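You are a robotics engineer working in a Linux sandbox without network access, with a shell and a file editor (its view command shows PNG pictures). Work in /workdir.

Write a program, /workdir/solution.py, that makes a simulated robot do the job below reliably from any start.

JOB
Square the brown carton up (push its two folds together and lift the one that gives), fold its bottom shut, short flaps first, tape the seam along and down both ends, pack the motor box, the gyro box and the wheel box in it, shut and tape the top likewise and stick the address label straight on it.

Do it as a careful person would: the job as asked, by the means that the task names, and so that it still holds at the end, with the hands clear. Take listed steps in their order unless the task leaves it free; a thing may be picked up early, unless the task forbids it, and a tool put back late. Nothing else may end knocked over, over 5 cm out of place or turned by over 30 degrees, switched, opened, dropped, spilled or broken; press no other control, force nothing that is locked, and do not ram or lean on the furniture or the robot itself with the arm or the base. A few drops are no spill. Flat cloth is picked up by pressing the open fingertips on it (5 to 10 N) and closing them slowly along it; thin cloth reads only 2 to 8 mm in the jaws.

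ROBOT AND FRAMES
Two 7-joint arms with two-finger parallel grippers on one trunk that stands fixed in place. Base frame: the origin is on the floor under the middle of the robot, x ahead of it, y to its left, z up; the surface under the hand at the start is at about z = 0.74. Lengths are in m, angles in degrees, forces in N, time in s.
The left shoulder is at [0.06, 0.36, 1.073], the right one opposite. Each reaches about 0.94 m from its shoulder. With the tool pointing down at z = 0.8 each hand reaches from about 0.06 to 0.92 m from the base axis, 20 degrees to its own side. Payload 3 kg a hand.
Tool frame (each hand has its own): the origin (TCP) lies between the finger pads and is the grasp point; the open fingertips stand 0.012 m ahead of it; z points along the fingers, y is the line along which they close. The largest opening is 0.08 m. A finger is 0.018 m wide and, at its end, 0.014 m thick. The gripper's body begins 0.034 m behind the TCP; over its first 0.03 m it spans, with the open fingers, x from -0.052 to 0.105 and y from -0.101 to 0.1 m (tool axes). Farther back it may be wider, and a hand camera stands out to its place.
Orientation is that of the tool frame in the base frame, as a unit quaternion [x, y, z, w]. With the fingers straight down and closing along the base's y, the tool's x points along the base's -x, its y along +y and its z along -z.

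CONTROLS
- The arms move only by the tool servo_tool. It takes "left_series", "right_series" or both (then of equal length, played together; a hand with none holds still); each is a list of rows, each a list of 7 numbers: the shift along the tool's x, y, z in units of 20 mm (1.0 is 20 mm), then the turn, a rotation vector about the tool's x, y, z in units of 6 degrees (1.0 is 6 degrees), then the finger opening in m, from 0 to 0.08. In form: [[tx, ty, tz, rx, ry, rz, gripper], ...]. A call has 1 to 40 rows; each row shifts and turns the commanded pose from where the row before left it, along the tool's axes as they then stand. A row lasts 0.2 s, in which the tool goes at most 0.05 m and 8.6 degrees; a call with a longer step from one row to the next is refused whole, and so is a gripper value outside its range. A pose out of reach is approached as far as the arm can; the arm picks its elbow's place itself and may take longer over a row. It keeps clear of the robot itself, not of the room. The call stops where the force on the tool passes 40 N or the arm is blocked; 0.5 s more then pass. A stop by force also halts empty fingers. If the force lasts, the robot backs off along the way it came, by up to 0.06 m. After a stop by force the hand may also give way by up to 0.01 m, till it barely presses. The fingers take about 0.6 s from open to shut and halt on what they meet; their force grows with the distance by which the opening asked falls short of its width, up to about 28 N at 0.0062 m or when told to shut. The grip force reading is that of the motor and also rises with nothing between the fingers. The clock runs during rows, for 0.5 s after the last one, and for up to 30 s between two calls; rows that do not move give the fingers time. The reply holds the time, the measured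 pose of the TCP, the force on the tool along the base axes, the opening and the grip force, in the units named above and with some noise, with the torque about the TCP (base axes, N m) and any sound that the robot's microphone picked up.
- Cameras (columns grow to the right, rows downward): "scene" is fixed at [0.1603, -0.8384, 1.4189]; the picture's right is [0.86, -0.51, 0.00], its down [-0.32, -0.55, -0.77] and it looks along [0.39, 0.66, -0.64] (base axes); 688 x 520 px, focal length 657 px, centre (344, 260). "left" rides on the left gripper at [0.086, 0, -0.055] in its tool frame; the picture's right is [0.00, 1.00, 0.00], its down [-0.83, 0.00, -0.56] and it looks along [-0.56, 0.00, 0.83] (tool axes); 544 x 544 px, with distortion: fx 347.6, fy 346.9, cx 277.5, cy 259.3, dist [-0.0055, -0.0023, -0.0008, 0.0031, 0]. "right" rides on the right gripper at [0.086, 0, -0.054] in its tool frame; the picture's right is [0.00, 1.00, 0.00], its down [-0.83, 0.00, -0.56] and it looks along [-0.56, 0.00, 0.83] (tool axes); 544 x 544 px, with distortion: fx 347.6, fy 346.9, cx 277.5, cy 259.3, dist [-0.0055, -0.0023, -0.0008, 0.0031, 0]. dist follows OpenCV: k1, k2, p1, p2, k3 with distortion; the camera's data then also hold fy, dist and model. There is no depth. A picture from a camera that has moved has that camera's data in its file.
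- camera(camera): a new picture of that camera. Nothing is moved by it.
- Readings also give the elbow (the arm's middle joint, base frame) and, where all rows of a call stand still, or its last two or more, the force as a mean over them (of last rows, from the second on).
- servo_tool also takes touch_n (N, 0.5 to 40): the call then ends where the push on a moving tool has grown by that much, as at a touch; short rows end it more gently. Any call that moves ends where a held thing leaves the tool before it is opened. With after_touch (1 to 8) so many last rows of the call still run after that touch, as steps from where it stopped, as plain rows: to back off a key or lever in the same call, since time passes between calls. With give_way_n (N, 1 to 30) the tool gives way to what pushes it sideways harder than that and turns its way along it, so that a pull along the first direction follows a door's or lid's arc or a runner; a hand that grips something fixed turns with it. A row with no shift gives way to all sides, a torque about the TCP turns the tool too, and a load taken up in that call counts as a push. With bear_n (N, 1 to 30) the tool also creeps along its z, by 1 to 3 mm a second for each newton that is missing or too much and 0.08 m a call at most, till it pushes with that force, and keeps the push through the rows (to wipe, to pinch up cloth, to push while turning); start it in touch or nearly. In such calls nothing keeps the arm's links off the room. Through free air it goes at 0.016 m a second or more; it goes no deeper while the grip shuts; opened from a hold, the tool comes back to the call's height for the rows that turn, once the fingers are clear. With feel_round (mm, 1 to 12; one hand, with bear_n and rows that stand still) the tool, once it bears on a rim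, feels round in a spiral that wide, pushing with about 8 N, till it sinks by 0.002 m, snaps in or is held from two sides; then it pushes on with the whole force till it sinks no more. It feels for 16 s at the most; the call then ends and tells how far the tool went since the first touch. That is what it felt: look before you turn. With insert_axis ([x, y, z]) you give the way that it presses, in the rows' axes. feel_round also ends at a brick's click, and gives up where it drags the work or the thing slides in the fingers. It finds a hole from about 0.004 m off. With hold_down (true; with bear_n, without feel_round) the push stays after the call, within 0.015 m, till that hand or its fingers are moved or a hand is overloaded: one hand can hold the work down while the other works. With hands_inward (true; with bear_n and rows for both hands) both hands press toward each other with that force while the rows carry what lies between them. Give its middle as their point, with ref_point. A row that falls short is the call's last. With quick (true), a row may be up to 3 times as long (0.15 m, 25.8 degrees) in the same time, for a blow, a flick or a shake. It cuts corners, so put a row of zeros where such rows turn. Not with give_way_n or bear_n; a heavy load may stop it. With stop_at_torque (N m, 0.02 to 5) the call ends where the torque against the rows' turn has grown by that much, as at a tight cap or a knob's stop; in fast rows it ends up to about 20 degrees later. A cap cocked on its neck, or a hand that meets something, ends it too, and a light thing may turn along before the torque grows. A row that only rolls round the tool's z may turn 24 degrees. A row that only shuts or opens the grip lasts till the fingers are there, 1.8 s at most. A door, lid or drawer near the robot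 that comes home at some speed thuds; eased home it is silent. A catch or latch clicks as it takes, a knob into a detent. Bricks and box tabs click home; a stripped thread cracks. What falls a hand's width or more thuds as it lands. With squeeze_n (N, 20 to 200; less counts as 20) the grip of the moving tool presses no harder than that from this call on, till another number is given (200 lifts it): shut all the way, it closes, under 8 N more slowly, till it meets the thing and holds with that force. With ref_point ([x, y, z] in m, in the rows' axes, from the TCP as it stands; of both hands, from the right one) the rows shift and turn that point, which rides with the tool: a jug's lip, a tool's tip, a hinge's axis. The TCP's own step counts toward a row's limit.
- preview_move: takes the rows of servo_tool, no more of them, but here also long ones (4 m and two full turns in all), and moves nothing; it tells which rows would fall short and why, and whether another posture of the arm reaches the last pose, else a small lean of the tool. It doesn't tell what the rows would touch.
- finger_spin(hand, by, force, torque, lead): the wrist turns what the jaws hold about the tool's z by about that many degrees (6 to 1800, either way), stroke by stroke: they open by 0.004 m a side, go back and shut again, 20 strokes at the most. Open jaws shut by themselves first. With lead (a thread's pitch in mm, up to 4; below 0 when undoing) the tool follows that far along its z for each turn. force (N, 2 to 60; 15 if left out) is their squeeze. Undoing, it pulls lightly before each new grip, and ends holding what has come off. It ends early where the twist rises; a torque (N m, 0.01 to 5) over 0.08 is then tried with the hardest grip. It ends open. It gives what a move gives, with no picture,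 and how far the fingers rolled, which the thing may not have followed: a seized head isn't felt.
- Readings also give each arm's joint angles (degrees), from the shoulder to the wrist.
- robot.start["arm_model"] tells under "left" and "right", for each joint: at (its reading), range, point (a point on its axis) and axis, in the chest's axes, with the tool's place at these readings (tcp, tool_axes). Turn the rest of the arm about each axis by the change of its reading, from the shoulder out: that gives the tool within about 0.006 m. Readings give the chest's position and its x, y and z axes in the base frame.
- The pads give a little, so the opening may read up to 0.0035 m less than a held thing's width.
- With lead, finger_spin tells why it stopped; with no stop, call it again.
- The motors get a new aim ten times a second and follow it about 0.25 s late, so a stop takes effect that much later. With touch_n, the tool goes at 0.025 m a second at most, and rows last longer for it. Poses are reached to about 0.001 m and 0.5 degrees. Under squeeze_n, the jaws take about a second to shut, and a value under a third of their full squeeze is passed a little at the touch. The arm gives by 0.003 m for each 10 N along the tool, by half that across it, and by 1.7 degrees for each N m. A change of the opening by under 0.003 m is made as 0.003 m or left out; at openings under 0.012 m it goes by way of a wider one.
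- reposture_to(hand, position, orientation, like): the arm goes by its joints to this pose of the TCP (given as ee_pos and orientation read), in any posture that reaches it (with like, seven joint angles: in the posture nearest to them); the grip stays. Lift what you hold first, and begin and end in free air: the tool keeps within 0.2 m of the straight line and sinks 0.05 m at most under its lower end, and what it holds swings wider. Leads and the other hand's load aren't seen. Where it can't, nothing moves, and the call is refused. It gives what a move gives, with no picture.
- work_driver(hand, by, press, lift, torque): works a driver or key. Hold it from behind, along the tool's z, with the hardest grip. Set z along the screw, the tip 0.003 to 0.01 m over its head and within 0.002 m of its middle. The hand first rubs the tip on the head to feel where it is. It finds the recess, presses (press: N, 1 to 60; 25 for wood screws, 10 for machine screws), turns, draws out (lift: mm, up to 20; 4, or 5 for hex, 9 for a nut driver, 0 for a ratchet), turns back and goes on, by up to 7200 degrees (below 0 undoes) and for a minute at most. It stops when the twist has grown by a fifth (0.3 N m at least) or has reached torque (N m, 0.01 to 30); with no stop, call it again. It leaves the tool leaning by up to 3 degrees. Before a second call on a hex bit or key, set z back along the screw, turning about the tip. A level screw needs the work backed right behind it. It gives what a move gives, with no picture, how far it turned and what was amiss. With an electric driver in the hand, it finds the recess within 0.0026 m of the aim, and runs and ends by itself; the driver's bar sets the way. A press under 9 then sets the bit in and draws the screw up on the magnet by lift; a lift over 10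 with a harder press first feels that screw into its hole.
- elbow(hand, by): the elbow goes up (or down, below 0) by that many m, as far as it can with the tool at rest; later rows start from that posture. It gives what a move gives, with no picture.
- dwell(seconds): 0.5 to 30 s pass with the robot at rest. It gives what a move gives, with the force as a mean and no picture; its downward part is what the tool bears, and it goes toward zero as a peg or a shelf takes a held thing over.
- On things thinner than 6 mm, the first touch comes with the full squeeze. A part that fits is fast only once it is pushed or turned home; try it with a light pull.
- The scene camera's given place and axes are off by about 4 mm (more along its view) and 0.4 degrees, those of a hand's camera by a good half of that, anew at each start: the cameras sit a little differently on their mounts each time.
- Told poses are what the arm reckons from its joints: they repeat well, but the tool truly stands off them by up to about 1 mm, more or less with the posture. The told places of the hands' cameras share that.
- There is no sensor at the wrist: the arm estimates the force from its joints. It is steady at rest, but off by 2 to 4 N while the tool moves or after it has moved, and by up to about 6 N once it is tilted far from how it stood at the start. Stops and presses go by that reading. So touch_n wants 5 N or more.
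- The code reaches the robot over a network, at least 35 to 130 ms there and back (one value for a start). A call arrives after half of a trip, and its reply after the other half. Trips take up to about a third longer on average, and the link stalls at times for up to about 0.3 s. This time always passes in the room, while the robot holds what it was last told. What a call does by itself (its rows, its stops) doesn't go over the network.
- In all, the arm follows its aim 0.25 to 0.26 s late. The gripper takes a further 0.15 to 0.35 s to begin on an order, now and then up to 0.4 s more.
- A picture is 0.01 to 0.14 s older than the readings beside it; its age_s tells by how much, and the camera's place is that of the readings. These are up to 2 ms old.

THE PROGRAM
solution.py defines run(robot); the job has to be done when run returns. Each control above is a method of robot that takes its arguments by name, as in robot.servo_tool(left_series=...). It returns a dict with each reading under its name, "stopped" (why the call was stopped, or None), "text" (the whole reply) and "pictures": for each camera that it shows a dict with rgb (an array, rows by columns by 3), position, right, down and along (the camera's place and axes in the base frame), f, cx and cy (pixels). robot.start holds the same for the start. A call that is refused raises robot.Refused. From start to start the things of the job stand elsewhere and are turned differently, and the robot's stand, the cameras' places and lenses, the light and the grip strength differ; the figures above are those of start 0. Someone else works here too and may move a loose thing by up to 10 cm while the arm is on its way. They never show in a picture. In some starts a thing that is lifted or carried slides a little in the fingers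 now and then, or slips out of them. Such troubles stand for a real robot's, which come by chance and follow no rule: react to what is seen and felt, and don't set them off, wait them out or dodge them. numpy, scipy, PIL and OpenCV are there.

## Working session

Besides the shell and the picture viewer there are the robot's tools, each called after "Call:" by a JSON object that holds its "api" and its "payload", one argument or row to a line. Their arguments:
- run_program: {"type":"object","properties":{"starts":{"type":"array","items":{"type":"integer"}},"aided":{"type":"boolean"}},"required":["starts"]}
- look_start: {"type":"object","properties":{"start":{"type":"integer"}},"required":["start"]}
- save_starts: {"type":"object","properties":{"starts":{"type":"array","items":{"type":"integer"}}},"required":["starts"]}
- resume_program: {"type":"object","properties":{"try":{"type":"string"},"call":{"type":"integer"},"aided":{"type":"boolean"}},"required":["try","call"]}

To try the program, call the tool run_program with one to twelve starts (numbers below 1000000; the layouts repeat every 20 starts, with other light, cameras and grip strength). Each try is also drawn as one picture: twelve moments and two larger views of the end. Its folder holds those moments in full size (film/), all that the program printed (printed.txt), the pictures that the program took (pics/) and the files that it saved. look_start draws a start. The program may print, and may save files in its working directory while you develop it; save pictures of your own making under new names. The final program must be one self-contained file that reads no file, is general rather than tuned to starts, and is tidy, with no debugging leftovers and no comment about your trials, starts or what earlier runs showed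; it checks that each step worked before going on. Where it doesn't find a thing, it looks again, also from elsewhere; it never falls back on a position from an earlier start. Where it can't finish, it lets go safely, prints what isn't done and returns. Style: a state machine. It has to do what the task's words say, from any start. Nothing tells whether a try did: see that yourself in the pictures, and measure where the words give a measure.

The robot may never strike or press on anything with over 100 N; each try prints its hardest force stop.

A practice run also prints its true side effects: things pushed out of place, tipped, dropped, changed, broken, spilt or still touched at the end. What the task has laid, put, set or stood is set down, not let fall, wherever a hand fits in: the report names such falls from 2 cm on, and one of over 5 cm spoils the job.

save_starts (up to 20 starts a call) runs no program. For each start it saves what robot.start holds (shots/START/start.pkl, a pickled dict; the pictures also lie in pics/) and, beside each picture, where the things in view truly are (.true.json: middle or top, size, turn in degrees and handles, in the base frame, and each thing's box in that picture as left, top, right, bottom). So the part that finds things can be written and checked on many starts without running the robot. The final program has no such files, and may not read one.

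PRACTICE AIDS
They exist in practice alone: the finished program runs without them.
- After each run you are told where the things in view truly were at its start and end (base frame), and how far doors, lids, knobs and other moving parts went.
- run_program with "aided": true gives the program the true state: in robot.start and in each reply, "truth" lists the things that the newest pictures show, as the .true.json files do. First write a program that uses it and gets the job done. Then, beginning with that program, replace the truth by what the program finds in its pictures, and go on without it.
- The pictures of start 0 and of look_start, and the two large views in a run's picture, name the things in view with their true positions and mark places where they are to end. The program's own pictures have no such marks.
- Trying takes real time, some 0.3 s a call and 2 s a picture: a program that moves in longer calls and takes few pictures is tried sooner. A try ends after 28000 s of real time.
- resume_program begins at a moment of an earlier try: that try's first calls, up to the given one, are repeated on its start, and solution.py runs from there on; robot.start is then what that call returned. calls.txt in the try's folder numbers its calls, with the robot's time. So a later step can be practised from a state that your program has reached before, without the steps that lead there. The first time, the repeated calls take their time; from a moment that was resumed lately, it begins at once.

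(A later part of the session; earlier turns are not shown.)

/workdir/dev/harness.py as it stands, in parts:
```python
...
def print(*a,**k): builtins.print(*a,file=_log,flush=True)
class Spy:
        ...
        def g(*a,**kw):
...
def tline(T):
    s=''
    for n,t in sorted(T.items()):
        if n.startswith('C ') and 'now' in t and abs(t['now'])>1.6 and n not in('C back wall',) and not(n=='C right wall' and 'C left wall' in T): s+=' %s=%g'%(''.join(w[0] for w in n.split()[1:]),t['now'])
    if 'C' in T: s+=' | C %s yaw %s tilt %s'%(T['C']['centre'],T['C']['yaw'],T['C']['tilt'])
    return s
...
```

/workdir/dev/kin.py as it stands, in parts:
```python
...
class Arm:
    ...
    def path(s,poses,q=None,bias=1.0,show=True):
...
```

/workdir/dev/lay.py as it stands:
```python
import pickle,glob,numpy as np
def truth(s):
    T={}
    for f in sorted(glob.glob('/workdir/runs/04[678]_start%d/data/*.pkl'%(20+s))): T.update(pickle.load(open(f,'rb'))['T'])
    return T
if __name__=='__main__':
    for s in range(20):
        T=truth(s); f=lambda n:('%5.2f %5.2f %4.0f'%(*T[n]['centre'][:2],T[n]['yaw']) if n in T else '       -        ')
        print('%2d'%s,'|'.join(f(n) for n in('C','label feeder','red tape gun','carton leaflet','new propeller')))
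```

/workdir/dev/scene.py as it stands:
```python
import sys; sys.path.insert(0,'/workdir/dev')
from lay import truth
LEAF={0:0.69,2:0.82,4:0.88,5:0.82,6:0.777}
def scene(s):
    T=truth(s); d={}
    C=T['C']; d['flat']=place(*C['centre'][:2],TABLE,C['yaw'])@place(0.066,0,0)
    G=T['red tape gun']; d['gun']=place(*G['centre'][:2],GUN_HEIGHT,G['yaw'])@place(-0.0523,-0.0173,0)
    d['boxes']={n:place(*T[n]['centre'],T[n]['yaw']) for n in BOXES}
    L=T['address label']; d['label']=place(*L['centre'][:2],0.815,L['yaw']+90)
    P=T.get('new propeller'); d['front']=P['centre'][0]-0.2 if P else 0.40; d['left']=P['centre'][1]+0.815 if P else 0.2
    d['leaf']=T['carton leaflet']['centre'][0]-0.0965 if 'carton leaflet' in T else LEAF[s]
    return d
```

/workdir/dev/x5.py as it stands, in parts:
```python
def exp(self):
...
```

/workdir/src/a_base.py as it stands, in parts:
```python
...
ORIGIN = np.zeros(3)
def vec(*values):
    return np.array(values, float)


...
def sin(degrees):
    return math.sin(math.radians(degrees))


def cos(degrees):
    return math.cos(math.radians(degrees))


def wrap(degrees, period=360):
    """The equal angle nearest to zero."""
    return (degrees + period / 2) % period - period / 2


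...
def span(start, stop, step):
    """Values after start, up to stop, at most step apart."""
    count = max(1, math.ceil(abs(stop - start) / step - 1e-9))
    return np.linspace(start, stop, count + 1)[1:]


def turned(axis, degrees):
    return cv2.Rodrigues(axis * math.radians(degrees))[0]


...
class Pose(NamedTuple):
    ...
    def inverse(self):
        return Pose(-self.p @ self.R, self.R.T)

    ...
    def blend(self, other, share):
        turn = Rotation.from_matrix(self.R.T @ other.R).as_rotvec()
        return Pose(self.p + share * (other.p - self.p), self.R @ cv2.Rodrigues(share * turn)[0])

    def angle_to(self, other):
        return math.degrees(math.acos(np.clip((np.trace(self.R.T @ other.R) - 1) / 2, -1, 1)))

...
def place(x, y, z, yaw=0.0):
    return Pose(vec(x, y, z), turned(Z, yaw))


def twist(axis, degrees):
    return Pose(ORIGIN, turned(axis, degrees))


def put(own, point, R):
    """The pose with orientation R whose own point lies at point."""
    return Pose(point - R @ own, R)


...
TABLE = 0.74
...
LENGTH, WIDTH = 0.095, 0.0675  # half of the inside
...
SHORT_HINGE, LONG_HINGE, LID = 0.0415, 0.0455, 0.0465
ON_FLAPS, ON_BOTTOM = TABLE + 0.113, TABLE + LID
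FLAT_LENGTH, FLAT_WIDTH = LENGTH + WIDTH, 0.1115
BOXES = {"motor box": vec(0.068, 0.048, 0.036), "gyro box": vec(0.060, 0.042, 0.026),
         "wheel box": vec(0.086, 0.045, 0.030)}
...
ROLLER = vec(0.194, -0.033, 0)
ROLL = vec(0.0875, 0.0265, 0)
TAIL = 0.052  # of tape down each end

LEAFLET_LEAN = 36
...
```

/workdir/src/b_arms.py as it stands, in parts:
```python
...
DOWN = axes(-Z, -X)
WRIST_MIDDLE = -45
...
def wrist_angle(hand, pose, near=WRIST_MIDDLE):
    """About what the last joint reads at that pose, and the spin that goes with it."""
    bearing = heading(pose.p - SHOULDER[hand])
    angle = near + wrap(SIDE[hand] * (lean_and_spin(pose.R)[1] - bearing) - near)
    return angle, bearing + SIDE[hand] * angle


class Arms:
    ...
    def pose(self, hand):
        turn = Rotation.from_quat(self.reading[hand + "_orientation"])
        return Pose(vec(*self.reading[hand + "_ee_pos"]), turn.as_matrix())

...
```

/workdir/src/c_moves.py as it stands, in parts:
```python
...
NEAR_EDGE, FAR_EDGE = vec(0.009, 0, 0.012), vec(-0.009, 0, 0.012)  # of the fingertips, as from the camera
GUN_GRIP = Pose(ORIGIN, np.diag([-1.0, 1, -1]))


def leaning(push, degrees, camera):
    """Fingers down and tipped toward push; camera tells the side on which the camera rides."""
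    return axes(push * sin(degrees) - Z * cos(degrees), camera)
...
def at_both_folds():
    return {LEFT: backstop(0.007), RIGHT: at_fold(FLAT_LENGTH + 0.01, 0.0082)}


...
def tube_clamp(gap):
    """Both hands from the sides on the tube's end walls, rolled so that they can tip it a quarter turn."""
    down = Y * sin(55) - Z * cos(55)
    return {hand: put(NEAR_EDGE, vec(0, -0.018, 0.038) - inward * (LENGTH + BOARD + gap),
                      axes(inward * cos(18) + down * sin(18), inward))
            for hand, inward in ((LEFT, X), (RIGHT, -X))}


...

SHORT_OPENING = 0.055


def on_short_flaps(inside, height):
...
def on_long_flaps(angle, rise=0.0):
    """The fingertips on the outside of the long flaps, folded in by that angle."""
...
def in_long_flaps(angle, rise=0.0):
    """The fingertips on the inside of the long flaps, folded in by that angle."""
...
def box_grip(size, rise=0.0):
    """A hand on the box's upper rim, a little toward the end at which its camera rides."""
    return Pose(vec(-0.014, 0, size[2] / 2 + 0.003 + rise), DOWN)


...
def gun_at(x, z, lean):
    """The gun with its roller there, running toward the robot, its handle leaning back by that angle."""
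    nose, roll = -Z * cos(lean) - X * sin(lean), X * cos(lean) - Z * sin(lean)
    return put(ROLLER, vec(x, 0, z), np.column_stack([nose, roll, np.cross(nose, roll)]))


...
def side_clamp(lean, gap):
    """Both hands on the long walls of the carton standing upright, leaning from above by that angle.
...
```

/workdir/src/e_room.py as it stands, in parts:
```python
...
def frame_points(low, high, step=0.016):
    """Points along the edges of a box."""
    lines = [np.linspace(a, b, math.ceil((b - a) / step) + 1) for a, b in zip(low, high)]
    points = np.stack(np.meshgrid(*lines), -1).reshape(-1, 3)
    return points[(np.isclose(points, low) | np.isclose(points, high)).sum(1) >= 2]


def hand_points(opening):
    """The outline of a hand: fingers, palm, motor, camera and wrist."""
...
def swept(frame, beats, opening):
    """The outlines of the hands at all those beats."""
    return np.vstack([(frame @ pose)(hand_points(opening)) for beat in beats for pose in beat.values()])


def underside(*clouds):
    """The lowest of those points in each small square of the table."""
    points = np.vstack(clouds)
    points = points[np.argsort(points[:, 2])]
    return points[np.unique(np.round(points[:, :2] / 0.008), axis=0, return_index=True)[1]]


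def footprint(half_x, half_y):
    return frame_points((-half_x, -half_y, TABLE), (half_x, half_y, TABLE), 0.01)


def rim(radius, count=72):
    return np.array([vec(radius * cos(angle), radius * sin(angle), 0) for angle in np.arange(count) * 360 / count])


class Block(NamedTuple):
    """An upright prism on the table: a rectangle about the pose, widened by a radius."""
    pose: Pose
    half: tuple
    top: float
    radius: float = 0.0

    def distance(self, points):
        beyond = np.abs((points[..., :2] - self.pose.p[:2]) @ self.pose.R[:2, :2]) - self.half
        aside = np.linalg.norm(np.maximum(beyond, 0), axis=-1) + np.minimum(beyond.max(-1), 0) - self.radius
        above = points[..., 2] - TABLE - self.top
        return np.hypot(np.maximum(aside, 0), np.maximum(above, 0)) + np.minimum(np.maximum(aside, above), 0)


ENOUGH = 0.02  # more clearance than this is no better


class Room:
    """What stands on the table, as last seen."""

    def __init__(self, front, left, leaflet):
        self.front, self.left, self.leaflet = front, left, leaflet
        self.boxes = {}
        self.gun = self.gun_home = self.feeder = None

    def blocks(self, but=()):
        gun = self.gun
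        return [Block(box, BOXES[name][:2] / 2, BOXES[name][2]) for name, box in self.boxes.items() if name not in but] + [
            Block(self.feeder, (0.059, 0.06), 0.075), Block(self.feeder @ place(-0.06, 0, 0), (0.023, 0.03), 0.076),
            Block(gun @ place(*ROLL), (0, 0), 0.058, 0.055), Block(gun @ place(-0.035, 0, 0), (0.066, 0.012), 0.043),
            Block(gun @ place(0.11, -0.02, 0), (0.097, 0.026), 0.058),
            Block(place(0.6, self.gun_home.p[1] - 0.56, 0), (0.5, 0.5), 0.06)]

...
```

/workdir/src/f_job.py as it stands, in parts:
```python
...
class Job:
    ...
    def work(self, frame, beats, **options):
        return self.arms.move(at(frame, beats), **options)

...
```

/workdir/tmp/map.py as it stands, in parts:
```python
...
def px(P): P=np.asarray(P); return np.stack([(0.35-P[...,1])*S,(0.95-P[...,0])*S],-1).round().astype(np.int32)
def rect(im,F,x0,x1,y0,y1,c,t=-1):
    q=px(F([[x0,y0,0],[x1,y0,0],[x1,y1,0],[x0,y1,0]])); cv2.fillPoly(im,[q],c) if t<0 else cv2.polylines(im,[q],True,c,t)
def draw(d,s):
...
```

```bash
cd /workdir; python3 - <<'E'
s=open('/workdir/src/e_room.py').read()
a=s.index('def footprint')
s=s[:a]+'''def footprint(half_x, half_y):
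    """Points on the table, closely along a rectangle's rim and more sparsely within."""
    inner = np.meshgrid(span(-half_x, half_x, 0.025), span(-half_y, half_y, 0.025), [TABLE])
    return np.vstack([frame_points((-half_x, -half_y, TABLE), (half_x, half_y, TABLE), 0.01),
                      np.stack(inner, -1).reshape(-1, 3)])


def grid(xs, ys):
    """Shifts on the table, a centimetre apart, within those two ranges."""
    return np.stack(np.meshgrid(*(np.arange(low, high + 0.005, 0.01) for low, high in (xs, ys)), [0]), -1).reshape(-1, 3)


def level(pose):
    return place(*pose.p[:2], 0, pose.yaw)


def between(stops):
    """Poses close together on the way through those stops."""
    return [a.blend(b, share) for a, b in zip(stops, stops[1:])
            for share in span(0, 1, 1 / max(np.linalg.norm(b.p - a.p) / 0.012, a.angle_to(b) / 4, 1))]


class Block(NamedTuple):
    """An upright prism on the table: a rectangle about the pose, widened by a radius."""
    pose: Pose
    half: tuple
    top: float
    radius: float = 0.0

    def clearance(self, points, shifts=ORIGIN[None]):
        """How near those points come, for each of the shifts."""
        points = points[points[:, 2] < TABLE + self.top + ENOUGH]
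        offsets = (points[:, :2] - self.pose.p[:2]) @ self.pose.R[:2, :2]
        x, y = (np.abs(offsets[:, i] + shifts[:, :2] @ self.pose.R[:2, i:i + 1]) - self.half[i] for i in (0, 1))
        aside = np.hypot(np.maximum(x, 0), np.maximum(y, 0)) + np.minimum(np.maximum(x, y), 0) - self.radius
        above = points[:, 2] - TABLE - self.top
        distance = np.hypot(np.maximum(aside, 0), np.maximum(above, 0)) + np.minimum(np.maximum(aside, above), 0)
        return distance.min(1, initial=ENOUGH)


class Plan(NamedTuple):
    way: list
    points: np.ndarray  # all that moves there, in the base frame
    score: float


ENOUGH, SCANT = 0.02, 0.006  # clearances: more than the one is no better, less than the other is a risk
SHIFT_COST = 0.009  # the clearance that it is worth to leave a box where it lies


def worth(clearance):
    return clearance + 3 * np.minimum(clearance - SCANT, 0)


class Room:
    """What stands on the table, as last seen, and the choice of places for the work."""

    def __init__(self, front, left, leaflet, gun, feeder, boxes):
        self.front, self.left, self.leaflet = front, left, leaflet
        self.gun, self.feeder, self.boxes = gun, feeder, boxes
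        self.right = gun.p[1] - 0.07

    def box_blocks(self, but=None):
        return [Block(box, BOXES[name][:2] / 2, BOXES[name][2]) for name, box in self.boxes.items() if name != but]

    def clearance(self, points, shifts=ORIGIN[None], also=()):
        """How near those points come to anything but the boxes, for each of the shifts."""
        gun = self.gun
        blocks = [Block(self.feeder, (0.059, 0.06), 0.075), Block(self.feeder @ place(-0.06, 0, 0), (0.023, 0.03), 0.076),
                  Block(gun @ place(*ROLL), (0, 0), 0.058, ROLL_RADIUS), Block(gun @ place(-0.035, 0, 0), (0.066, 0.012), 0.043),
                  Block(gun @ place(0.11, -0.02, 0), (0.097, 0.026), 0.058),
                  Block(place(0.6, self.right - 0.5, 0), (0.5, 0.5), 0.06), *also]
        ahead = (self.leaflet - points[:, 0]) * cos(LEAFLET_LEAN) + (points[:, 2] - TABLE) * sin(LEAFLET_LEAN)
        return np.min([ahead.min() - shifts[:, 0] * cos(LEAFLET_LEAN)] + [block.clearance(points, shifts) for block in blocks], 0)

    def on_table(self, points, shifts):
        """How far those points stay from the table's edges, for each of the shifts."""
        return np.minimum(points[:, 0].min() + shifts[:, 0] - self.front, self.left - points[:, 1].max() - shifts[:, 1])

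    def judge(self, points, shifts, least, tidying):
        """The worth of the clearance; while tidying, a box in the way counts as the cost of shifting it."""
        least, cost = np.minimum(least, self.clearance(points, shifts)), 0
        for block in self.box_blocks():
            clear = block.clearance(points, shifts)
            shifted = tidying & (clear < SCANT)
            least, cost = np.where(shifted, least, np.minimum(least, clear)), cost + SHIFT_COST * shifted
        return worth(least) - cost

    def places(self, body, feet, shifts, yaws, dislike, tidying, count=1):
        """The best places for a body that stands on those feet."""
        found = []
        for yaw in yaws:
            turn = twist(Z, yaw)
            score = self.judge(turn(body), shifts, self.on_table(turn(feet), shifts), tidying) - dislike(shifts, yaw)
            found += [(score[i], turn.shifted(shifts[i])) for i in np.argsort(-score)[:max(1, count // 4)]]
        found.sort(key=lambda entry: -entry[0])
        return [Plan([pose], pose(body), score) for score, pose in found[:count]]

    def place_to_square(self, flat, tidying=False):
        """The way of the flat carton to where both hands can get at its folds."""
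        flat, sheet = level(flat), footprint(FLAT_LENGTH, FLAT_WIDTH)
        body = underside(sheet, swept(place(0, 0, TABLE), [at_both_folds()], 0.04))
        feet = np.vstack([footprint(FLAT_LENGTH - 0.01, 0.05), footprint(FLAT_LENGTH + 0.025, 0.03)])

        def dislike(shifts, yaw):
            cramped = np.maximum(0.44 + 0.002 * max(-95 - yaw, 0) - shifts[:, 0], 0)
            effort = np.linalg.norm(shifts - flat.p, axis=1) + 0.002 * abs(wrap(yaw - flat.yaw))
            return 0.04 * effort + 0.3 * cramped + 4e-5 * max(abs(yaw - TIP_YAW) - 7, 0)

        plans = []
        lies_free = self.judge(flat(sheet), ORIGIN[None], SCANT, False)[0]
        for plan in self.places(body, feet, grid((0.42, 0.6), (-0.32, -0.1)), range(-122, -36, 5), dislike, tidying, 40):
            goal = plan.way[0]
            for way in ([goal], [Pose(goal.p, flat.R), goal], [Pose(flat.p, goal.R), goal]):
                trail = np.vstack([pose(sheet) for pose in between([flat, *way])])
                squeeze = self.judge(trail, ORIGIN[None], SCANT, False)[0] - lies_free
                plans.append(Plan(way, underside(plan.points, trail), plan.score + min(squeeze, 0) / 2 - 1e-4 * len(way)))
        return max(plans, key=lambda plan: plan.score)

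    def place_to_tip(self, tube, tidying=False):
        """Where the tube is taken from the sides: as it lies, if that will do."""
        tube, sheet = level(tube), footprint(0.1, FLAT_WIDTH)
        body = underside(sheet, swept(place(0, 0, ON_SIDE), [tube_clamp(0), tube_clamp(0.018)], CLAMP_OPENING))
        dislike = lambda shifts, yaw: awkward_tip(shifts, yaw) + 0.02 * np.linalg.norm(shifts - tube.p, axis=1)
        best, = self.places(body, sheet * vec(1, 0.5, 1), grid((0.45, 0.58), (-0.3, -0.06)), (-98, TIP_YAW, -86), dislike, tidying)
        here, = self.places(body, sheet * vec(1, 0.5, 1), tube.p[None], [tube.yaw], dislike, tidying)
        return here if here.score > best.score - 0.008 else best

    def place_to_stand(self, tidying=False):
        """Where the tube is stood on its top flaps and can be turned round."""
        body = underside(footprint(0.11, 0.08), circle(0.125) + TABLE * Z,
                         swept(place(0, 0, ON_FLAPS) @ twist(X, -90), [tube_clamp(0), tube_clamp(0.018)], CLAMP_OPENING))
        dislike = lambda shifts, yaw: awkward_tip(shifts, yaw) + 0.02 * np.linalg.norm(shifts - WORK_MIDDLE, axis=1)
        return self.places(body, circle(0.115), grid((0.45, 0.58), (-0.31, -0.06)), (-98, TIP_YAW, -86), dislike, tidying)[0]

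    def bench(self, end, tidying=False):
        """Where the carton stands while that end is shut and taped."""
        carton = place(0, 0, ON_FLAPS if end == "bottom" else ON_BOTTOM)
        gun = np.vstack([ROLL + circle(ROLL_RADIUS) + side * 0.029 * Z for side in (-1, 1)] + [ROLLER + circle(0.012)])
        clouds = [footprint(0.1, 0.072), (carton @ gun_at(LENGTH + 0.025, LID - TAIL, FAR_LEAN))(gun)]
        if end == "bottom":
            clouds += [circle(0.125) + TABLE * Z,
                       swept(carton @ twist(Y, 180), [side_clamp(-45, 0), side_clamp(-45, 0.02)], 0.06)]
        else:
            clouds += [swept(carton, [side_clamp(30, 0), side_clamp(30, 0.02), on_long_flaps(-75), in_long_flaps(-85)], 0.06)]
        peeling = Block(self.feeder @ place(-0.155, -0.015, 0), (0.095, 0.045), 0.0)

        def dislike(shifts, yaw):
            x, y = (shifts - WORK_MIDDLE).T[:2]
            handy = 16 - 115 * x + 55 * y - 180 * y ** 2
            in_the_way = ENOUGH - peeling.clearance(twist(Z, yaw)(clouds[0]), shifts) if end == "top" else 0
            return 0.0012 * np.maximum(np.abs(yaw - handy) - 2, 0) + 0.03 * np.hypot(x, y) + 0.3 * np.maximum(-0.045 - x, 0) + in_the_way

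        return self.places(underside(*clouds), footprint(0.11, 0.08), grid((0.45, 0.58), (-0.31, -0.05)), range(-6, 28, 3), dislike, tidying)[0]

    def grasps(self, name, box, carton, shifts=ORIGIN[None]):
        """Both ways round to take that box, each with the hand's clearance for each of the shifts."""
        size, found = BOXES[name], []
        for frame in (box, box @ twist(Z, 180)):
            hand = place(*frame.p[:2], TABLE + size[2] / 2, frame.yaw) @ box_grip(size)
            clear = self.clearance(underside(hand(hand_points(size[1] + GRASP_SLACK))), shifts,
                                   self.box_blocks(name) + [open_carton(carton)])
            found.append((hand, clear - strain(LEFT, hand.shifted(shifts.mean(0)))))
        return found

    def grasp(self, name, carton):
        hand, clear = max(self.grasps(name, self.boxes[name], carton), key=lambda grasp: grasp[1][0])
        return hand, clear[0]

    def shift_of(self, name, carton, keep_clear, also):
        """The way to slide a box to where it is out of the way and can be taken, with the touch and opening for it."""
        size, box = BOXES[name], level(self.boxes[name])
        body, blocks = footprint(*size[:2] / 2), self.box_blocks(name) + also
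        shifts = grid((box.p[0] - 0.16, box.p[0] + 0.16), (box.p[1] - 0.08, box.p[1] + 0.16))
        goals = []
        for by in range(-90, 91, 15):
            turn = twist(Z, box.yaw + by)
            least = np.min([self.clearance(turn(body), shifts, blocks), self.on_table(turn(body), shifts),
                            Block(turn, size[:2] / 2, size[2]).clearance(keep_clear, -shifts),
                            np.maximum(*(clear for _, clear in self.grasps(name, turn, carton, shifts)))], 0)
            score = worth(least) - 0.06 * np.linalg.norm(shifts - box.p, axis=1) - 5e-5 * abs(by)
            goals += [(score[i], turn.shifted(shifts[i])) for i in np.argsort(-score)[:6]]
        options = []
        lies_free = min(self.clearance(box(body), also=blocks)[0], SCANT)
        for score, goal in goals:
            way = [box, *between([box, goal])]
            trail = self.clearance(np.vstack([pose(body) for pose in way]), also=blocks)[0] - lies_free
            for spin in range(0, 360, 90):
                opening = size[1 - spin // 90 % 2] - 0.032
                touch = Pose(vec(0, 0, TABLE + size[2] + 0.012), turned(Z, spin) @ DOWN)
                hand = np.vstack([(pose @ touch)(hand_points(opening)) for pose in way[::3] + way[-1:]])
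                clear = self.clearance(hand, also=blocks)[0] - max(strain(LEFT, pose @ touch) for pose in (box, goal))
                options.append((score + 3 * min(trail, 0) + worth(min(clear, 0.01)) + 0.02 * opening, [box, goal], touch, opening))
        return max(options, key=lambda option: option[0])[1:]


WORK_MIDDLE = vec(0.52, -0.17, 0)
TIP_YAW = -92


def awkward_tip(shifts, yaw):
    """How much the wrists are cramped when they tip the tube there."""
    x, y = shifts.T[:2]
    outside = np.maximum(0.47 - x, 0) + np.maximum(x - 0.58, 0) + np.maximum(np.abs(y + 0.17) - 0.12, 0)
    return 0.4 * outside + 0.0015 * np.maximum(np.abs(yaw - TIP_YAW - 35 * (y + 0.19)) - 6, 0)


def strain(hand, pose):
    """A cost, as a loss of clearance, for a wrist far from the middle of its range."""
    angle = abs(wrist_angle(hand, pose)[0] - WRIST_MIDDLE)
    return 1e-5 * angle + 0.002 * max(angle - 135, 0)


def open_carton(carton):
    return Block(carton, (0.102, 0.128), 0.16)
'''
open('/workdir/src/e_room.py','w').write(s)
s=open('/workdir/src/a_base.py').read()
s=s.replace('''ROLL = vec(0.0875, 0.0265, 0)
''','''ROLL, ROLL_RADIUS = vec(0.0875, 0.0265, 0), 0.055
''').replace('''ON_FLAPS, ON_BOTTOM = TABLE + 0.113, TABLE + LID''','''ON_SIDE, ON_FLAPS, ON_BOTTOM = TABLE + 0.071, TABLE + 0.113, TABLE + LID  # heights of that middle''')
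s=s.replace('''def put(own, point, R):''','''def circle(radius, count=48):
    return np.array([vec(radius * cos(angle), radius * sin(angle), 0) for angle in np.arange(count) * 360 / count])


def put(own, point, R):''')
open('/workdir/src/a_base.py','w').write(s)
s=open('/workdir/src/c_moves.py').read()
s=s.replace('''SHORT_OPENING = 0.055

''','').replace('''GUN_GRIP = Pose(ORIGIN, np.diag([-1.0, 1, -1]))
''','''GUN_GRIP = Pose(ORIGIN, np.diag([-1.0, 1, -1]))
CLAMP_OPENING, SHORT_OPENING = 0.03, 0.055
GRASP_SLACK = 0.02  # by which the jaws are wider than a box
FAR_LEAN = 15  # of the gun at the carton's far end
''')
open('/workdir/src/c_moves.py','w').write(s)
E
cat > tmp/p1.py <<'E'
exec(open('/workdir/tmp/map.py').read().split("if __name__")[0]); exec(open('/workdir/src/e_room.py').read())
import time
from multiprocessing import Pool
def room(d): return Room(d['front'],d['left'],d['leaf'],d['gun'],d['label']@place(0.038,0,0),dict(d['boxes']))
def dots(im,P,c):
    for q in px(P): cv2.circle(im,tuple(q),1,c,-1)
def cl(R,P): return 1e3*R.clearance(P,also=R.box_blocks())[0]
def one(s):
    d=scene(s); R=room(d); t=time.time(); im=draw(d,s); out='%2d'%s; flat=d['flat']
    for it in range(5):
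        sq=R.place_to_square(flat,True); tip=R.place_to_tip(sq.way[-1]@place(-0.03,0,0),True); st=R.place_to_stand(True); bb=R.bench('bottom',True); bt=R.bench('top',True)
        keep=underside(*[p.points for p in(sq,tip,st,bb,bt)])
        bad=[n for n,b in zip(R.boxes,R.box_blocks()) if min(b.clearance(np.vstack([p.points for p in(tip,st,bb,bt)]))[0],R.grasp(n,bt.way[0])[1]+0.002)<SCANT or b.clearance(sq.points)[0]<min(SCANT,b.clearance(level(flat)(footprint(FLAT_LENGTH,FLAT_WIDTH)))[0]-0.002)]
        if not bad: break
        n=bad[0]; way,touch,op=R.shift_of(n,bt.way[0],keep,[Block(flat,(FLAT_LENGTH,FLAT_WIDTH),0.011)])
        R.boxes[n]=way[-1]; h=BOXES[n]/2; rect(im,way[-1],-h[0],h[0],-h[1],h[1],(0,0,0),1); cv2.arrowedLine(im,px(way[0].p),px(way[-1].p),(0,0,0),1)
        out+=' %s(%.0fmm,%.0f)'%(n[0],1e3*np.linalg.norm(way[1].p-way[0].p),way[0].angle_to(way[1]))
    out=out.ljust(45)
    for nm,p in(('sq',sq),('tip',tip),('st',st),('bb',bb),('bt',bt)): out+='|%s %.2f %.2f %4.0f c%2.0f '%(nm,*p.way[-1].p[:2],p.way[-1].yaw,cl(R,p.points))
    out+='| g '+' '.join('%.0f'%(1e3*R.grasp(n,bt.way[0])[1]) for n in BOXES)+' %.0fs'%(time.time()-t)
    rect(im,sq.way[-1],-FLAT_LENGTH,FLAT_LENGTH,-FLAT_WIDTH,FLAT_WIDTH,(0,0,0),1); rect(im,bt.way[0],-0.1,0.1,-0.07,0.07,(200,0,200),1)
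    return out,im
if __name__=='__main__':
  res=Pool(2).map(one,range(20)); ims=[r[1] for r in res]; print('\n'.join(r[0] for r in res))
  cv2.imwrite('/workdir/tmp/m.png',np.vstack([np.hstack(ims[i:i+4]) for i in range(0,20,4)]))
E
OMP_NUM_THREADS=1 python3 tmp/p1.py
```

```text
 0 w(73mm,15)                                |sq 0.44 -0.27  -77 c 7 |tip 0.47 -0.26  -98 c20 |st 0.55 -0.29  -98 c12 |bb 0.49 -0.24   15 c20 |bt 0.46 -0.26   18 c20 | g 19 19 20 4s
 1 w(0mm,30)                                 |sq 0.49 -0.26  -37 c16 |tip 0.48 -0.25  -92 c19 |st 0.58 -0.29  -98 c 7 |bb 0.49 -0.25   12 c20 |bt 0.47 -0.28   15 c20 | g 19 20 19 4s
 2                                           |sq 0.46 -0.15 -102 c 4 |tip 0.47 -0.12  -86 c20 |st 0.52 -0.12  -86 c20 |bb 0.52 -0.10   18 c20 |bt 0.49 -0.15    6 c20 | g 19 20 20 1s
 3 m(32mm,0) w(0mm,30)                       |sq 0.44 -0.24  -37 c-1 |tip 0.47 -0.20  -92 c15 |st 0.51 -0.29  -98 c20 |bb 0.50 -0.21   15 c20 |bt 0.45 -0.23   21 c20 | g 19 20 20 7s
 4 w(136mm,15)                               |sq 0.60 -0.14  -37 c20 |tip 0.57 -0.12  -86 c20 |st 0.54 -0.15  -86 c20 |bb 0.55 -0.17   12 c20 |bt 0.55 -0.17   12 c20 | g 20 20 20 5s
 5 w(14mm,30)                                |sq 0.56 -0.15  -42 c14 |tip 0.57 -0.11  -92 c20 |st 0.58 -0.19  -98 c19 |bb 0.51 -0.14   18 c20 |bt 0.52 -0.15   15 c20 | g 20 19 19 3s
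 6 w(0mm,30)                                 |sq 0.48 -0.16  -97 c20 |tip 0.50 -0.21  -98 c20 |st 0.58 -0.20  -92 c20 |bb 0.52 -0.17   15 c20 |bt 0.52 -0.17   15 c20 | g 19 15 19 3s
 7                                           |sq 0.53 -0.18  -37 c20 |tip 0.52 -0.18  -98 c20 |st 0.52 -0.18  -92 c20 |bb 0.52 -0.15   18 c20 |bt 0.52 -0.15   18 c20 | g 20 20 5 1s
 8 m(76mm,60) m(10mm,15) w(22mm,0)           |sq 0.49 -0.26 -107 c 9 |tip 0.50 -0.23  -92 c20 |st 0.50 -0.18  -86 c20 |bb 0.52 -0.17   15 c20 |bt 0.53 -0.22   12 c20 | g 20 20 19 9s
 9 w(81mm,15)                                |sq 0.43 -0.10 -107 c 6 |tip 0.47 -0.13  -98 c20 |st 0.55 -0.11  -92 c20 |bb 0.52 -0.05   21 c20 |bt 0.49 -0.06   24 c20 | g 19 19 19 3s
10 m(36mm,0) m(165mm,30) w(30mm,15)          |sq 0.46 -0.14  -42 c 8 |tip 0.49 -0.15  -92 c20 |st 0.53 -0.21  -98 c16 |bb 0.52 -0.17   18 c20 |bt 0.48 -0.17   21 c20 | g 18 14 20 14s
11 m(76mm,15)                                |sq 0.44 -0.16  -67 c19 |tip 0.47 -0.15  -92 c20 |st 0.50 -0.21  -98 c20 |bb 0.50 -0.19   18 c20 |bt 0.51 -0.20   15 c20 | g 12 20 20 5s
12 m(156mm,0)                                |sq 0.44 -0.20  -77 c17 |tip 0.47 -0.19  -92 c20 |st 0.58 -0.23  -98 c20 |bb 0.52 -0.17   15 c20 |bt 0.51 -0.19   15 c20 | g 20 20 4 5s
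13 m(54mm,30) w(22mm,0)                      |sq 0.47 -0.22  -97 c15 |tip 0.47 -0.19  -97 c18 |st 0.54 -0.23  -98 c20 |bb 0.52 -0.17   15 c20 |bt 0.48 -0.17   21 c20 | g 20 19 20 9s
14 w(40mm,0)                                 |sq 0.46 -0.10  -37 c 6 |tip 0.47 -0.06  -92 c18 |st 0.52 -0.15  -92 c20 |bb 0.53 -0.14   18 c20 |bt 0.49 -0.11   24 c20 | g 19 19 19 4s
15 w(20mm,45)                                |sq 0.45 -0.15  -42 c16 |tip 0.49 -0.10  -92 c18 |st 0.52 -0.19  -98 c20 |bb 0.52 -0.17   15 c20 |bt 0.49 -0.17   21 c20 | g 19 20 20 5s
16 m(50mm,0) w(63mm,60)                      |sq 0.51 -0.15  -37 c20 |tip 0.47 -0.19  -98 c20 |st 0.56 -0.19  -98 c20 |bb 0.52 -0.14   18 c20 |bt 0.51 -0.15   18 c20 | g 19 20 20 8s
17 m(160mm,0) g(50mm,30)                     |sq 0.59 -0.16  -42 c 4 |tip 0.57 -0.13  -92 c18 |st 0.51 -0.17  -86 c20 |bb 0.52 -0.15   18 c20 |bt 0.52 -0.16   15 c20 | g 20 20 13 7s
18                                           |sq 0.47 -0.25 -107 c18 |tip 0.48 -0.28  -92 c18 |st 0.58 -0.29  -98 c18 |bb 0.52 -0.17   15 c20 |bt 0.51 -0.22   12 c20 | g 14 7 20 1s
19 m(78mm,15) w(0mm,15)                      |sq 0.48 -0.12  -37 c 7 |tip 0.47 -0.16  -86 c20 |st 0.55 -0.18  -92 c11 |bb 0.48 -0.14   21 c15 |bt 0.46 -0.16   24 c11 | g 19 19 19 8s
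```

```bash
cd /workdir; ls runs/0{2[5-9],3?,4[0-5]}_start6/data/*.pkl | awk -F/ '{print $2"/"$4}' | tr '\n' ' '; cat > dev/data.py <<'E'
import pickle,cv2,numpy as np
def load(f):
    d=pickle.load(open(f,'rb')); pic=dict(d['pic']); pic['rgb']=cv2.imdecode(d['png'],1); d['pic']=pic; d['file']=f; return d
def sheet(ims,cols,scale=1.0,out='/workdir/tmp/m.png',names=None):
    ims=[cv2.resize(np.ascontiguousarray(i[...,::-1]) if i.ndim==3 else cv2.cvtColor(i,cv2.COLOR_GRAY2BGR),None,fx=scale,fy=scale,interpolation=cv2.INTER_AREA if scale<1 else cv2.INTER_CUBIC) for i in ims]
    h=max(i.shape[0] for i in ims); w=max(i.shape[1] for i in ims); cols=min(cols,len(ims)); g=np.zeros((-(-len(ims)//cols)*h,cols*w,3),np.uint8)
    for k,i in enumerate(ims):
        if names: cv2.putText(i,str(names[k]),(4,14),0,0.45,(0,255,255),1)
        g[k//cols*h:k//cols*h+i.shape[0],k%cols*w:k%cols*w+i.shape[1]]=i
    cv2.imwrite(out,g)
E
```

```text
025_start6/003_survey_left.pkl 025_start6/004_survey_right.pkl 025_start6/022_stand_up_left.pkl 025_start6/023_stand_up_right.pkl 025_start6/034_turn_to_bench_left.pkl 025_start6/035_turn_to_bench_right.pkl 025_start6/045_fold_short_flaps_left.pkl 025_start6/046_fold_short_flaps_right.pkl 025_start6/066_fold_long_flaps_left.pkl 025_start6/067_fold_long_flaps_right.pkl 026_start6/045_fold_short_flaps_left.pkl 026_start6/046_fold_short_flaps_right.pkl 026_start6/062_fold_short_flaps_left.pkl 026_start6/063_fold_short_flaps_right.pkl 026_start6/087_fold_short_flaps_scene.pkl 026_start6/090_fold_short_flaps_left.pkl 026_start6/091_fold_short_flaps_right.pkl 027_start6/045_fold_short_flaps_left.pkl 027_start6/046_fold_short_flaps_right.pkl 027_start6/072_fold_long_flaps_left.pkl 027_start6/073_fold_long_flaps_right.pkl 028_start6/092_take_gun_left.pkl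 028_start6/093_take_gun_right.pkl 028_start6/095_take_gun_right.pkl 029_start6/126_put_gun_back_left.pkl 029_start6/127_put_gun_back_right.pkl 030_start6/146_put_gun_back_left.pkl 030_start6/147_put_gun_back_right.pkl 030_start6/150_put_gun_back_right.pkl 032_start6/092_take_gun_left.pkl 032_start6/093_take_gun_right.pkl 032_start6/095_take_gun_right.pkl 033_start6/146_put_gun_back_left.pkl 033_start6/147_put_gun_back_right.pkl 033_start6/150_put_gun_back_right.pkl 033_start6/153_put_gun_back_left.pkl 034_start6/148_put_gun_back_left.pkl 034_start6/149_put_gun_back_right.pkl 034_start6/152_put_gun_back_right.pkl 034_start6/155_put_gun_back_left.pkl 035_start6/125_turn_over_left.pkl 035_start6/126_turn_over_right.pkl 035_start6/148_turn_over_left.pkl 035_start6/149_turn_over_right.pkl 036_start6/159_splay_left.pkl 036_start6/160_splay_right.pkl 036_start6/164_pack_left.pkl 036_start6/179_pack_left.pkl 036_start6/194_pack_left.pkl 037_start6/194_pack_left.pkl 037_start6/202_pack_left.pkl 037_start6/217_fold_top_shorts_left.pkl 037_start6/218_fold_top_shorts_right.pkl 038_start6/217_fold_top_shorts_left.pkl 038_start6/218_fold_top_shorts_right.pkl 039_start6/217_fold_top_shorts_left.pkl 039_start6/218_fold_top_shorts_right.pkl 040_start6/217_fold_top_shorts_left.pkl 040_start6/218_fold_top_shorts_right.pkl 040_start6/236_fold_top_longs_left.pkl 040_start6/237_fold_top_longs_right.pkl 040_start6/279_take_gun_left.pkl 040_start6/280_take_gun_right.pkl 040_start6/282_take_gun_right.pkl 041_start6/313_take_label_right.pkl 041_start6/316_take_label_left.pkl 041_start6/319_take_label_left.pkl 043_start6/313_take_label_left.pkl 043_start6/315_take_label_left.pkl 043_start6/317_take_label_left.pkl 043_start6/319_take_label_left.pkl 
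```

```bash
cd /workdir; python3 - <<'E'
import sys; sys.path.insert(0,'dev')
from data import *
fs=['025_start6/022_stand_up','025_start6/034_turn_to_bench','027_start6/045_fold_short_flaps','027_start6/072_fold_long_flaps','032_start6/092_take_gun','035_start6/125_turn_over','035_start6/148_turn_over','036_start6/159_splay','040_start6/217_fold_top_shorts','040_start6/279_take_gun']
ims=[];nm=[]
for f in fs:
    r,n=f.split('/'); k=int(n[:3])
    for j,c in enumerate(('left','right')): ims.append(load('runs/%s/data/%03d%s_%s.pkl'%(r,k+j,n[3:],c))['pic']['rgb'][:420]); nm.append(n+c[0])
sheet(ims,4,0.8,names=nm)
E
```

```text
(no output)
```

View /workdir/tmp/m.png

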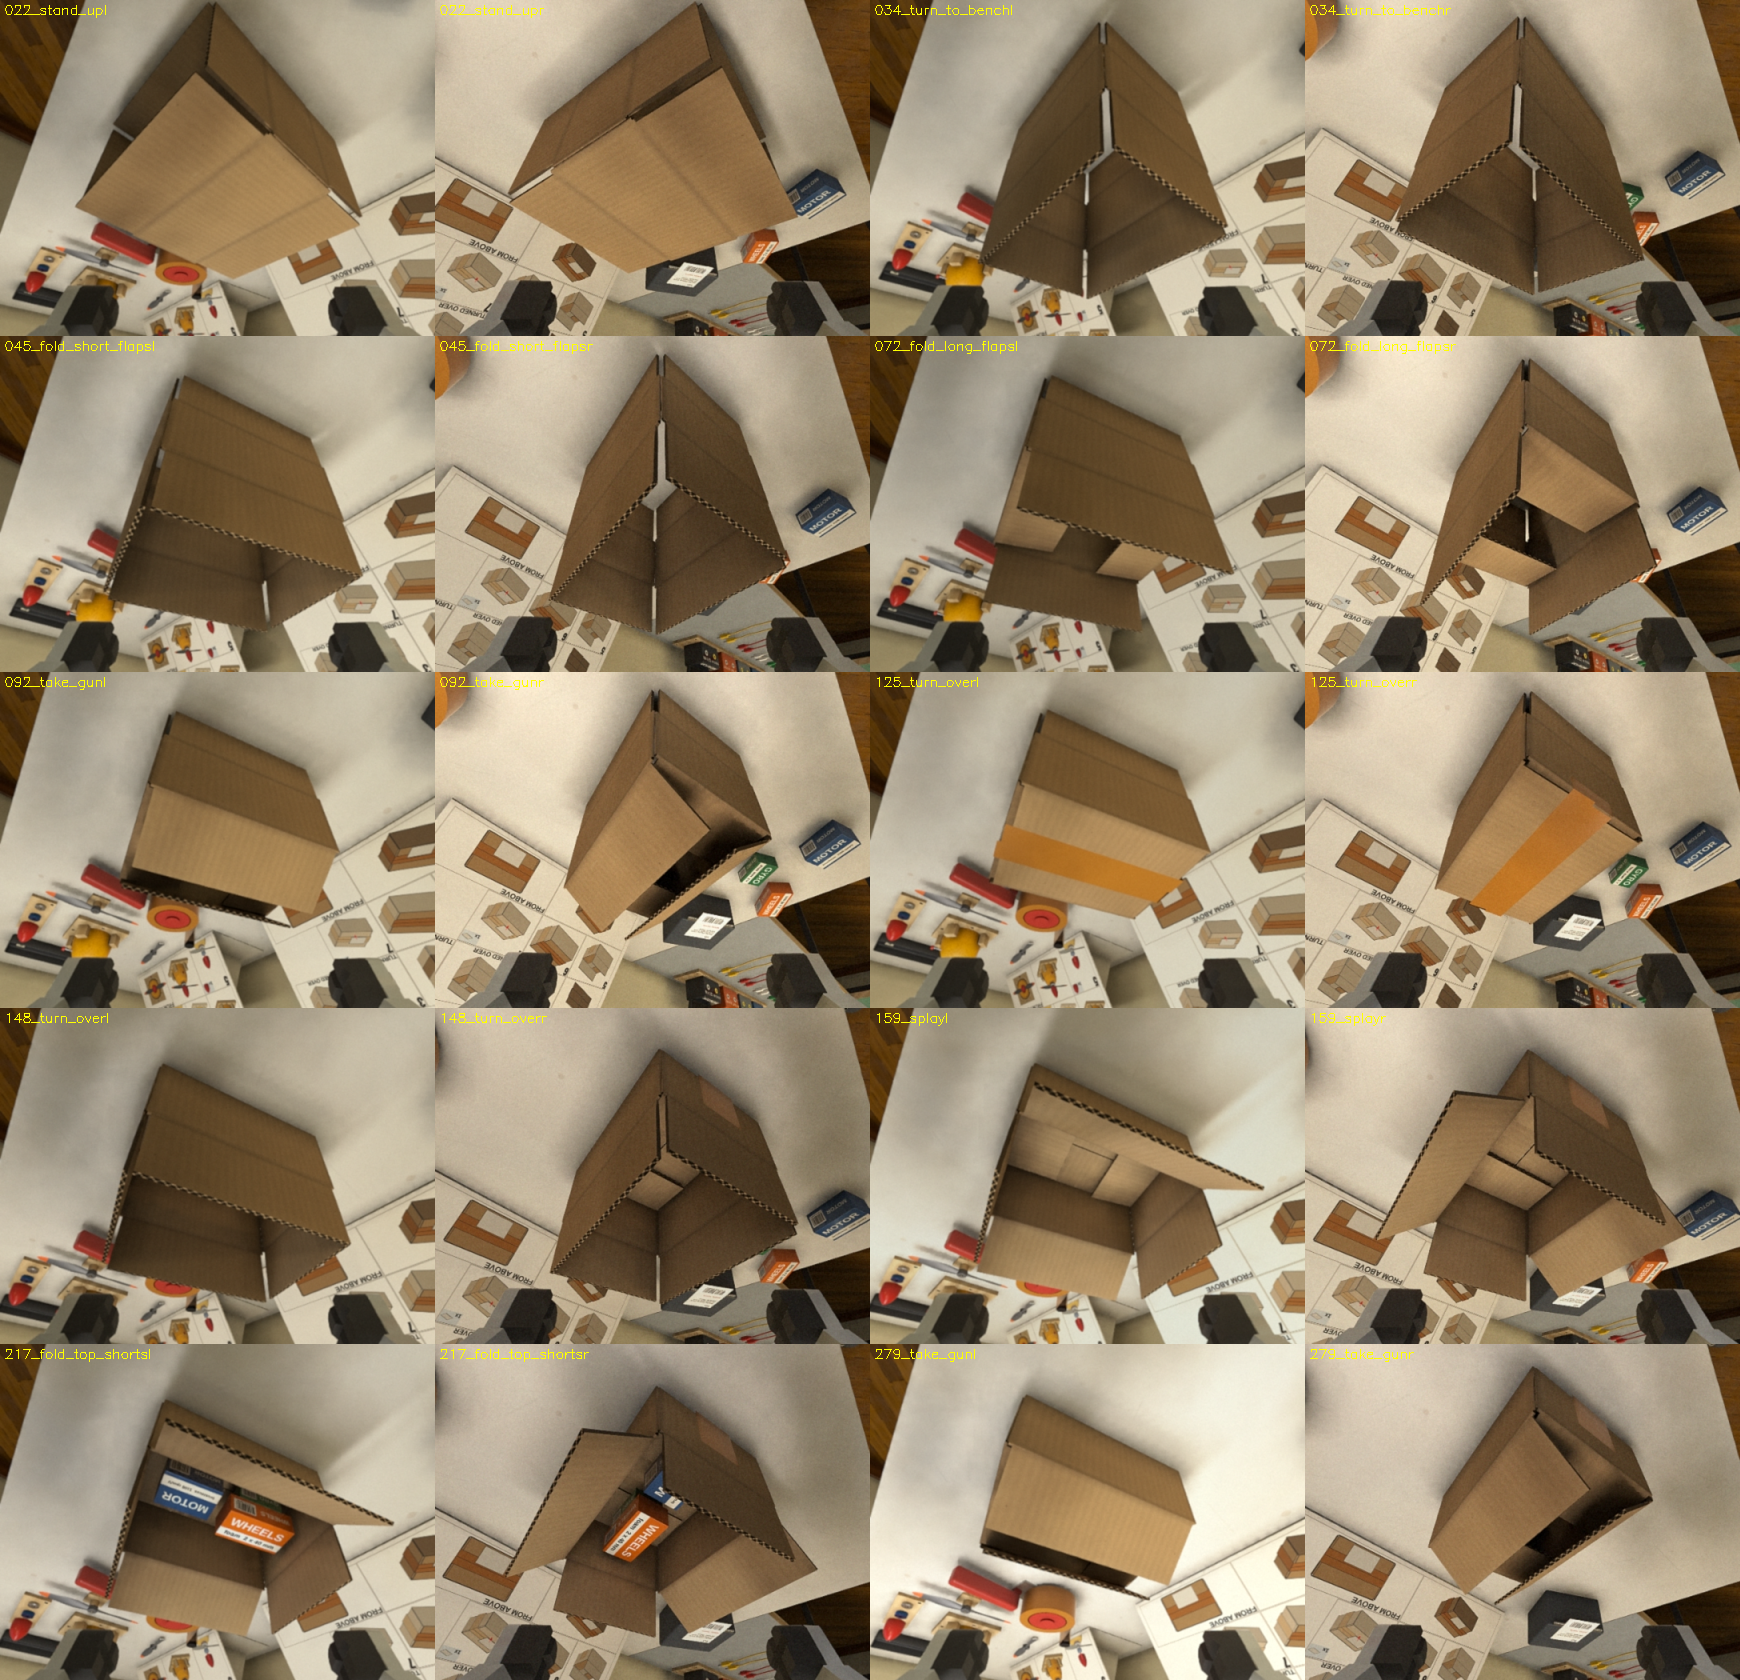

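```bash
cd /workdir; cat > src/d_eyes.py <<'E'

# ---------------------------------------------------------------- seeing

def ramp(value, low, high):
    """0 at low, 1 at high."""
    return np.clip((value - low) / (high - low), 0, 1)


class View:
    """A hand camera's picture, with its colours taken relative to the white table."""

    def __init__(self, picture):
        self.eye = Pose(vec(*picture["position"]), np.column_stack([picture[axis] for axis in ("right", "down", "along")]))
        self.focal, self.centre = vec(picture["f"], picture.get("fy", picture["f"])), vec(picture["cx"], picture["cy"])
        self.dist = vec(*picture.get("dist", [0] * 5))
        rgb = np.asarray(picture["rgb"], np.float32)
        light = np.log(cv2.GaussianBlur(rgb, (0, 0), 0.8) + 8)
        self.rgb = rgb
        red, yellow, bright = light[..., 0] - light[..., 1], light[..., 1] - light[..., 2], light[..., 1]
        pale = (np.abs(red) < 0.2) & (np.abs(yellow) < 0.25) & (bright > np.percentile(bright, 97) - 0.5)
        unclipped = pale & (rgb.max(2) < 250)
        white = unclipped if unclipped.sum() > 2000 else pale
        self.red, self.yellow = red - np.median(red[white]), yellow - np.median(yellow[white])
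        self.bright = bright - np.median(bright[pale])
        self.white=(np.median(red[white]),np.median(yellow[white]),np.exp(np.median(bright[pale])))

    def pixels(self, points):
        local = self.eye.inverse()(points)
        xy = local[..., :2] / np.maximum(local[..., 2:], 0.01)
        k1, k2, p1, p2, _ = self.dist
        r2 = np.minimum((xy ** 2).sum(-1, keepdims=True), 2)
        tangential = vec(p2, p1)
        return (xy * (1 + k1 * r2 + k2 * r2 ** 2 + 2 * (xy @ tangential)[..., None]) + r2 * tangential) * self.focal + self.centre

    def sample(self, image, points):
        """The image's values at those points, nan outside the picture."""
        pixels = self.pixels(points).astype(np.float32)
        rows = pixels.reshape(-1, pixels.shape[-2], 2)
        return cv2.remap(image, rows, None, cv2.INTER_LINEAR, borderValue=np.nan).reshape(pixels.shape[:-1])
E
cat > dev/env.py <<'E'
import sys,glob,os; sys.path.insert(0,'/workdir/dev')
exec(''.join(open('/workdir/src/'+f).read() for f in ('a_base.py','b_arms.py','c_moves.py','d_eyes.py','e_room.py')))
from data import load,sheet
from lay import truth
exec(open('/workdir/dev/scene.py').read())
np.set_printoptions(suppress=True,precision=3,linewidth=200)
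def files(s,pat='survey'): return sorted(glob.glob('/workdir/runs/04[678]_start%d/data/*%s*.pkl'%(20+s,pat)))
E
cat > tmp/c1.py <<'E'
exec(open('/workdir/dev/env.py').read())
S={}
def add(n,v,P):
    px=v.pixels(P); ok=(px[:,0]>3)&(px[:,0]<540)&(px[:,1]>3)&(px[:,1]<345)
    if ok.mean()>0.9:
        a=np.stack([v.sample(m,P[ok]) for m in(v.red,v.yellow,v.bright)],1)
        if n in BOXES: a=a[np.argsort(-np.hypot(a[:,0],a[:,1]))[:len(a)//3]]
        S.setdefault(n,[]).append(np.median(a,0))
def patch(F,x0,x1,y0,y1,z): return F(np.stack(np.meshgrid(np.linspace(x0,x1,12),np.linspace(y0,y1,12),[z]),-1).reshape(-1,3))
W=[]
for s in range(20):
    d=scene(s)
    for f in files(s,''):
        v=View(load(f)['pic']); W.append(v.white)
        add('card',v,patch(d['flat'],-0.1,0.1,-0.08,0.08,0.011))
        for n,b in d['boxes'].items(): h=BOXES[n]/2; add(n,v,patch(b,-h[0]*.9,h[0]*.9,-h[1]*.9,h[1]*.9,h[2]))
        add('handle',v,patch(d['gun'],-0.09,0.01,-0.005,0.005,0.014)); add('hub',v,d['gun'](ROLL+circle(0.026)+0.029*Z)); add('roll',v,d['gun'](ROLL+circle(0.047)+0.029*Z))
        add('feeder',v,patch(d['label'],0.055,0.09,-0.05,0.05,0)); add('label',v,patch(d['label'],-0.01,0.04,-0.025,0.025,0))
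        add('floor',v,patch(place(d['front'],d['left'],TABLE),0,0.1,0.02,0.1,0))
for f in sorted(glob.glob('/workdir/runs/0[234]?_start6/data/*_[tf][auo]*.pkl')):
    d=load(f); 
    if d['cam']=='scene': continue
    v=View(d['pic']); T=d['T']
    for n in('C','C back wall','C left wall','C right wall'):
        if n in T and T[n].get('tilt',90)>80 and np.linalg.norm(vec(*T[n]['centre'])-v.eye.p)<0.33: add('wall',v,vec(*T[n]['centre'])+circle(0.001))
print('white',np.percentile(W,[0,5,50,95,100],axis=0).T)
for n,a in S.items():
    q=np.percentile(a,[0,10,50,90,100],axis=0).T; print('%-10s'%n,len(a),'red',q[0].round(2),'yel',q[1].round(2),'bri',q[2].round(2))
E
python3 tmp/c1.py
```

```text
white [[  0.003   0.028   0.068   0.121   0.138]
 [  0.069   0.099   0.141   0.173   0.197]
 [133.351 144.176 167.044 202.201 216.513]]
motor box  56 red [-0.48 -0.44 -0.29 -0.15 -0.09] yel [-0.46 -0.44 -0.36 -0.25 -0.16] bri [-1.15 -0.95 -0.76 -0.46 -0.05]
gyro box   58 red [-0.76 -0.67 -0.48 -0.3  -0.17] yel [0.03 0.2  0.3  0.38 0.41] bri [-0.8  -0.61 -0.5  -0.3  -0.12]
wheel box  68 red [0.25 0.35 0.52 0.66 0.68] yel [0.09 0.14 0.41 1.08 1.23] bri [-0.78 -0.64 -0.46 -0.25 -0.1 ]
feeder     42 red [-0.07 -0.06 -0.05 -0.04 -0.03] yel [-0.1  -0.09 -0.08 -0.07 -0.06] bri [-1.11 -1.02 -0.9  -0.72 -0.62]
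label      52 red [-0.1  -0.03 -0.    0.01  0.02] yel [-0.03 -0.02 -0.    0.01  0.03] bri [-0.05  0.08  0.2   0.33  0.39]
floor      23 red [0.29 0.3  0.34 0.36 0.4 ] yel [0.54 0.56 0.64 0.71 0.95] bri [-1.52 -1.22 -0.98 -0.8  -0.69]
card       53 red [0.17 0.18 0.19 0.2  0.2 ] yel [0.23 0.26 0.28 0.29 0.29] bri [-0.61 -0.55 -0.45 -0.36 -0.26]
handle     45 red [0.45 0.54 0.71 0.92 1.04] yel [-0.06 -0.03  0.    0.09  0.22] bri [-1.55 -1.22 -0.75 -0.56 -0.45]
hub        35 red [0.43 0.49 0.68 0.89 0.93] yel [-0.08 -0.06 -0.01  0.05  0.07] bri [-1.12 -1.04 -0.81 -0.42 -0.32]
roll       31 red [0.17 0.17 0.33 0.39 0.4 ] yel [0.11 0.12 0.38 0.7  0.75] bri [-0.67 -0.6  -0.46 -0.08 -0.02]
wall       80 red [0.14 0.15 0.19 0.23 0.41] yel [0.18 0.22 0.28 0.38 0.79] bri [-1.36 -0.93 -0.74 -0.41 -0.36]
```

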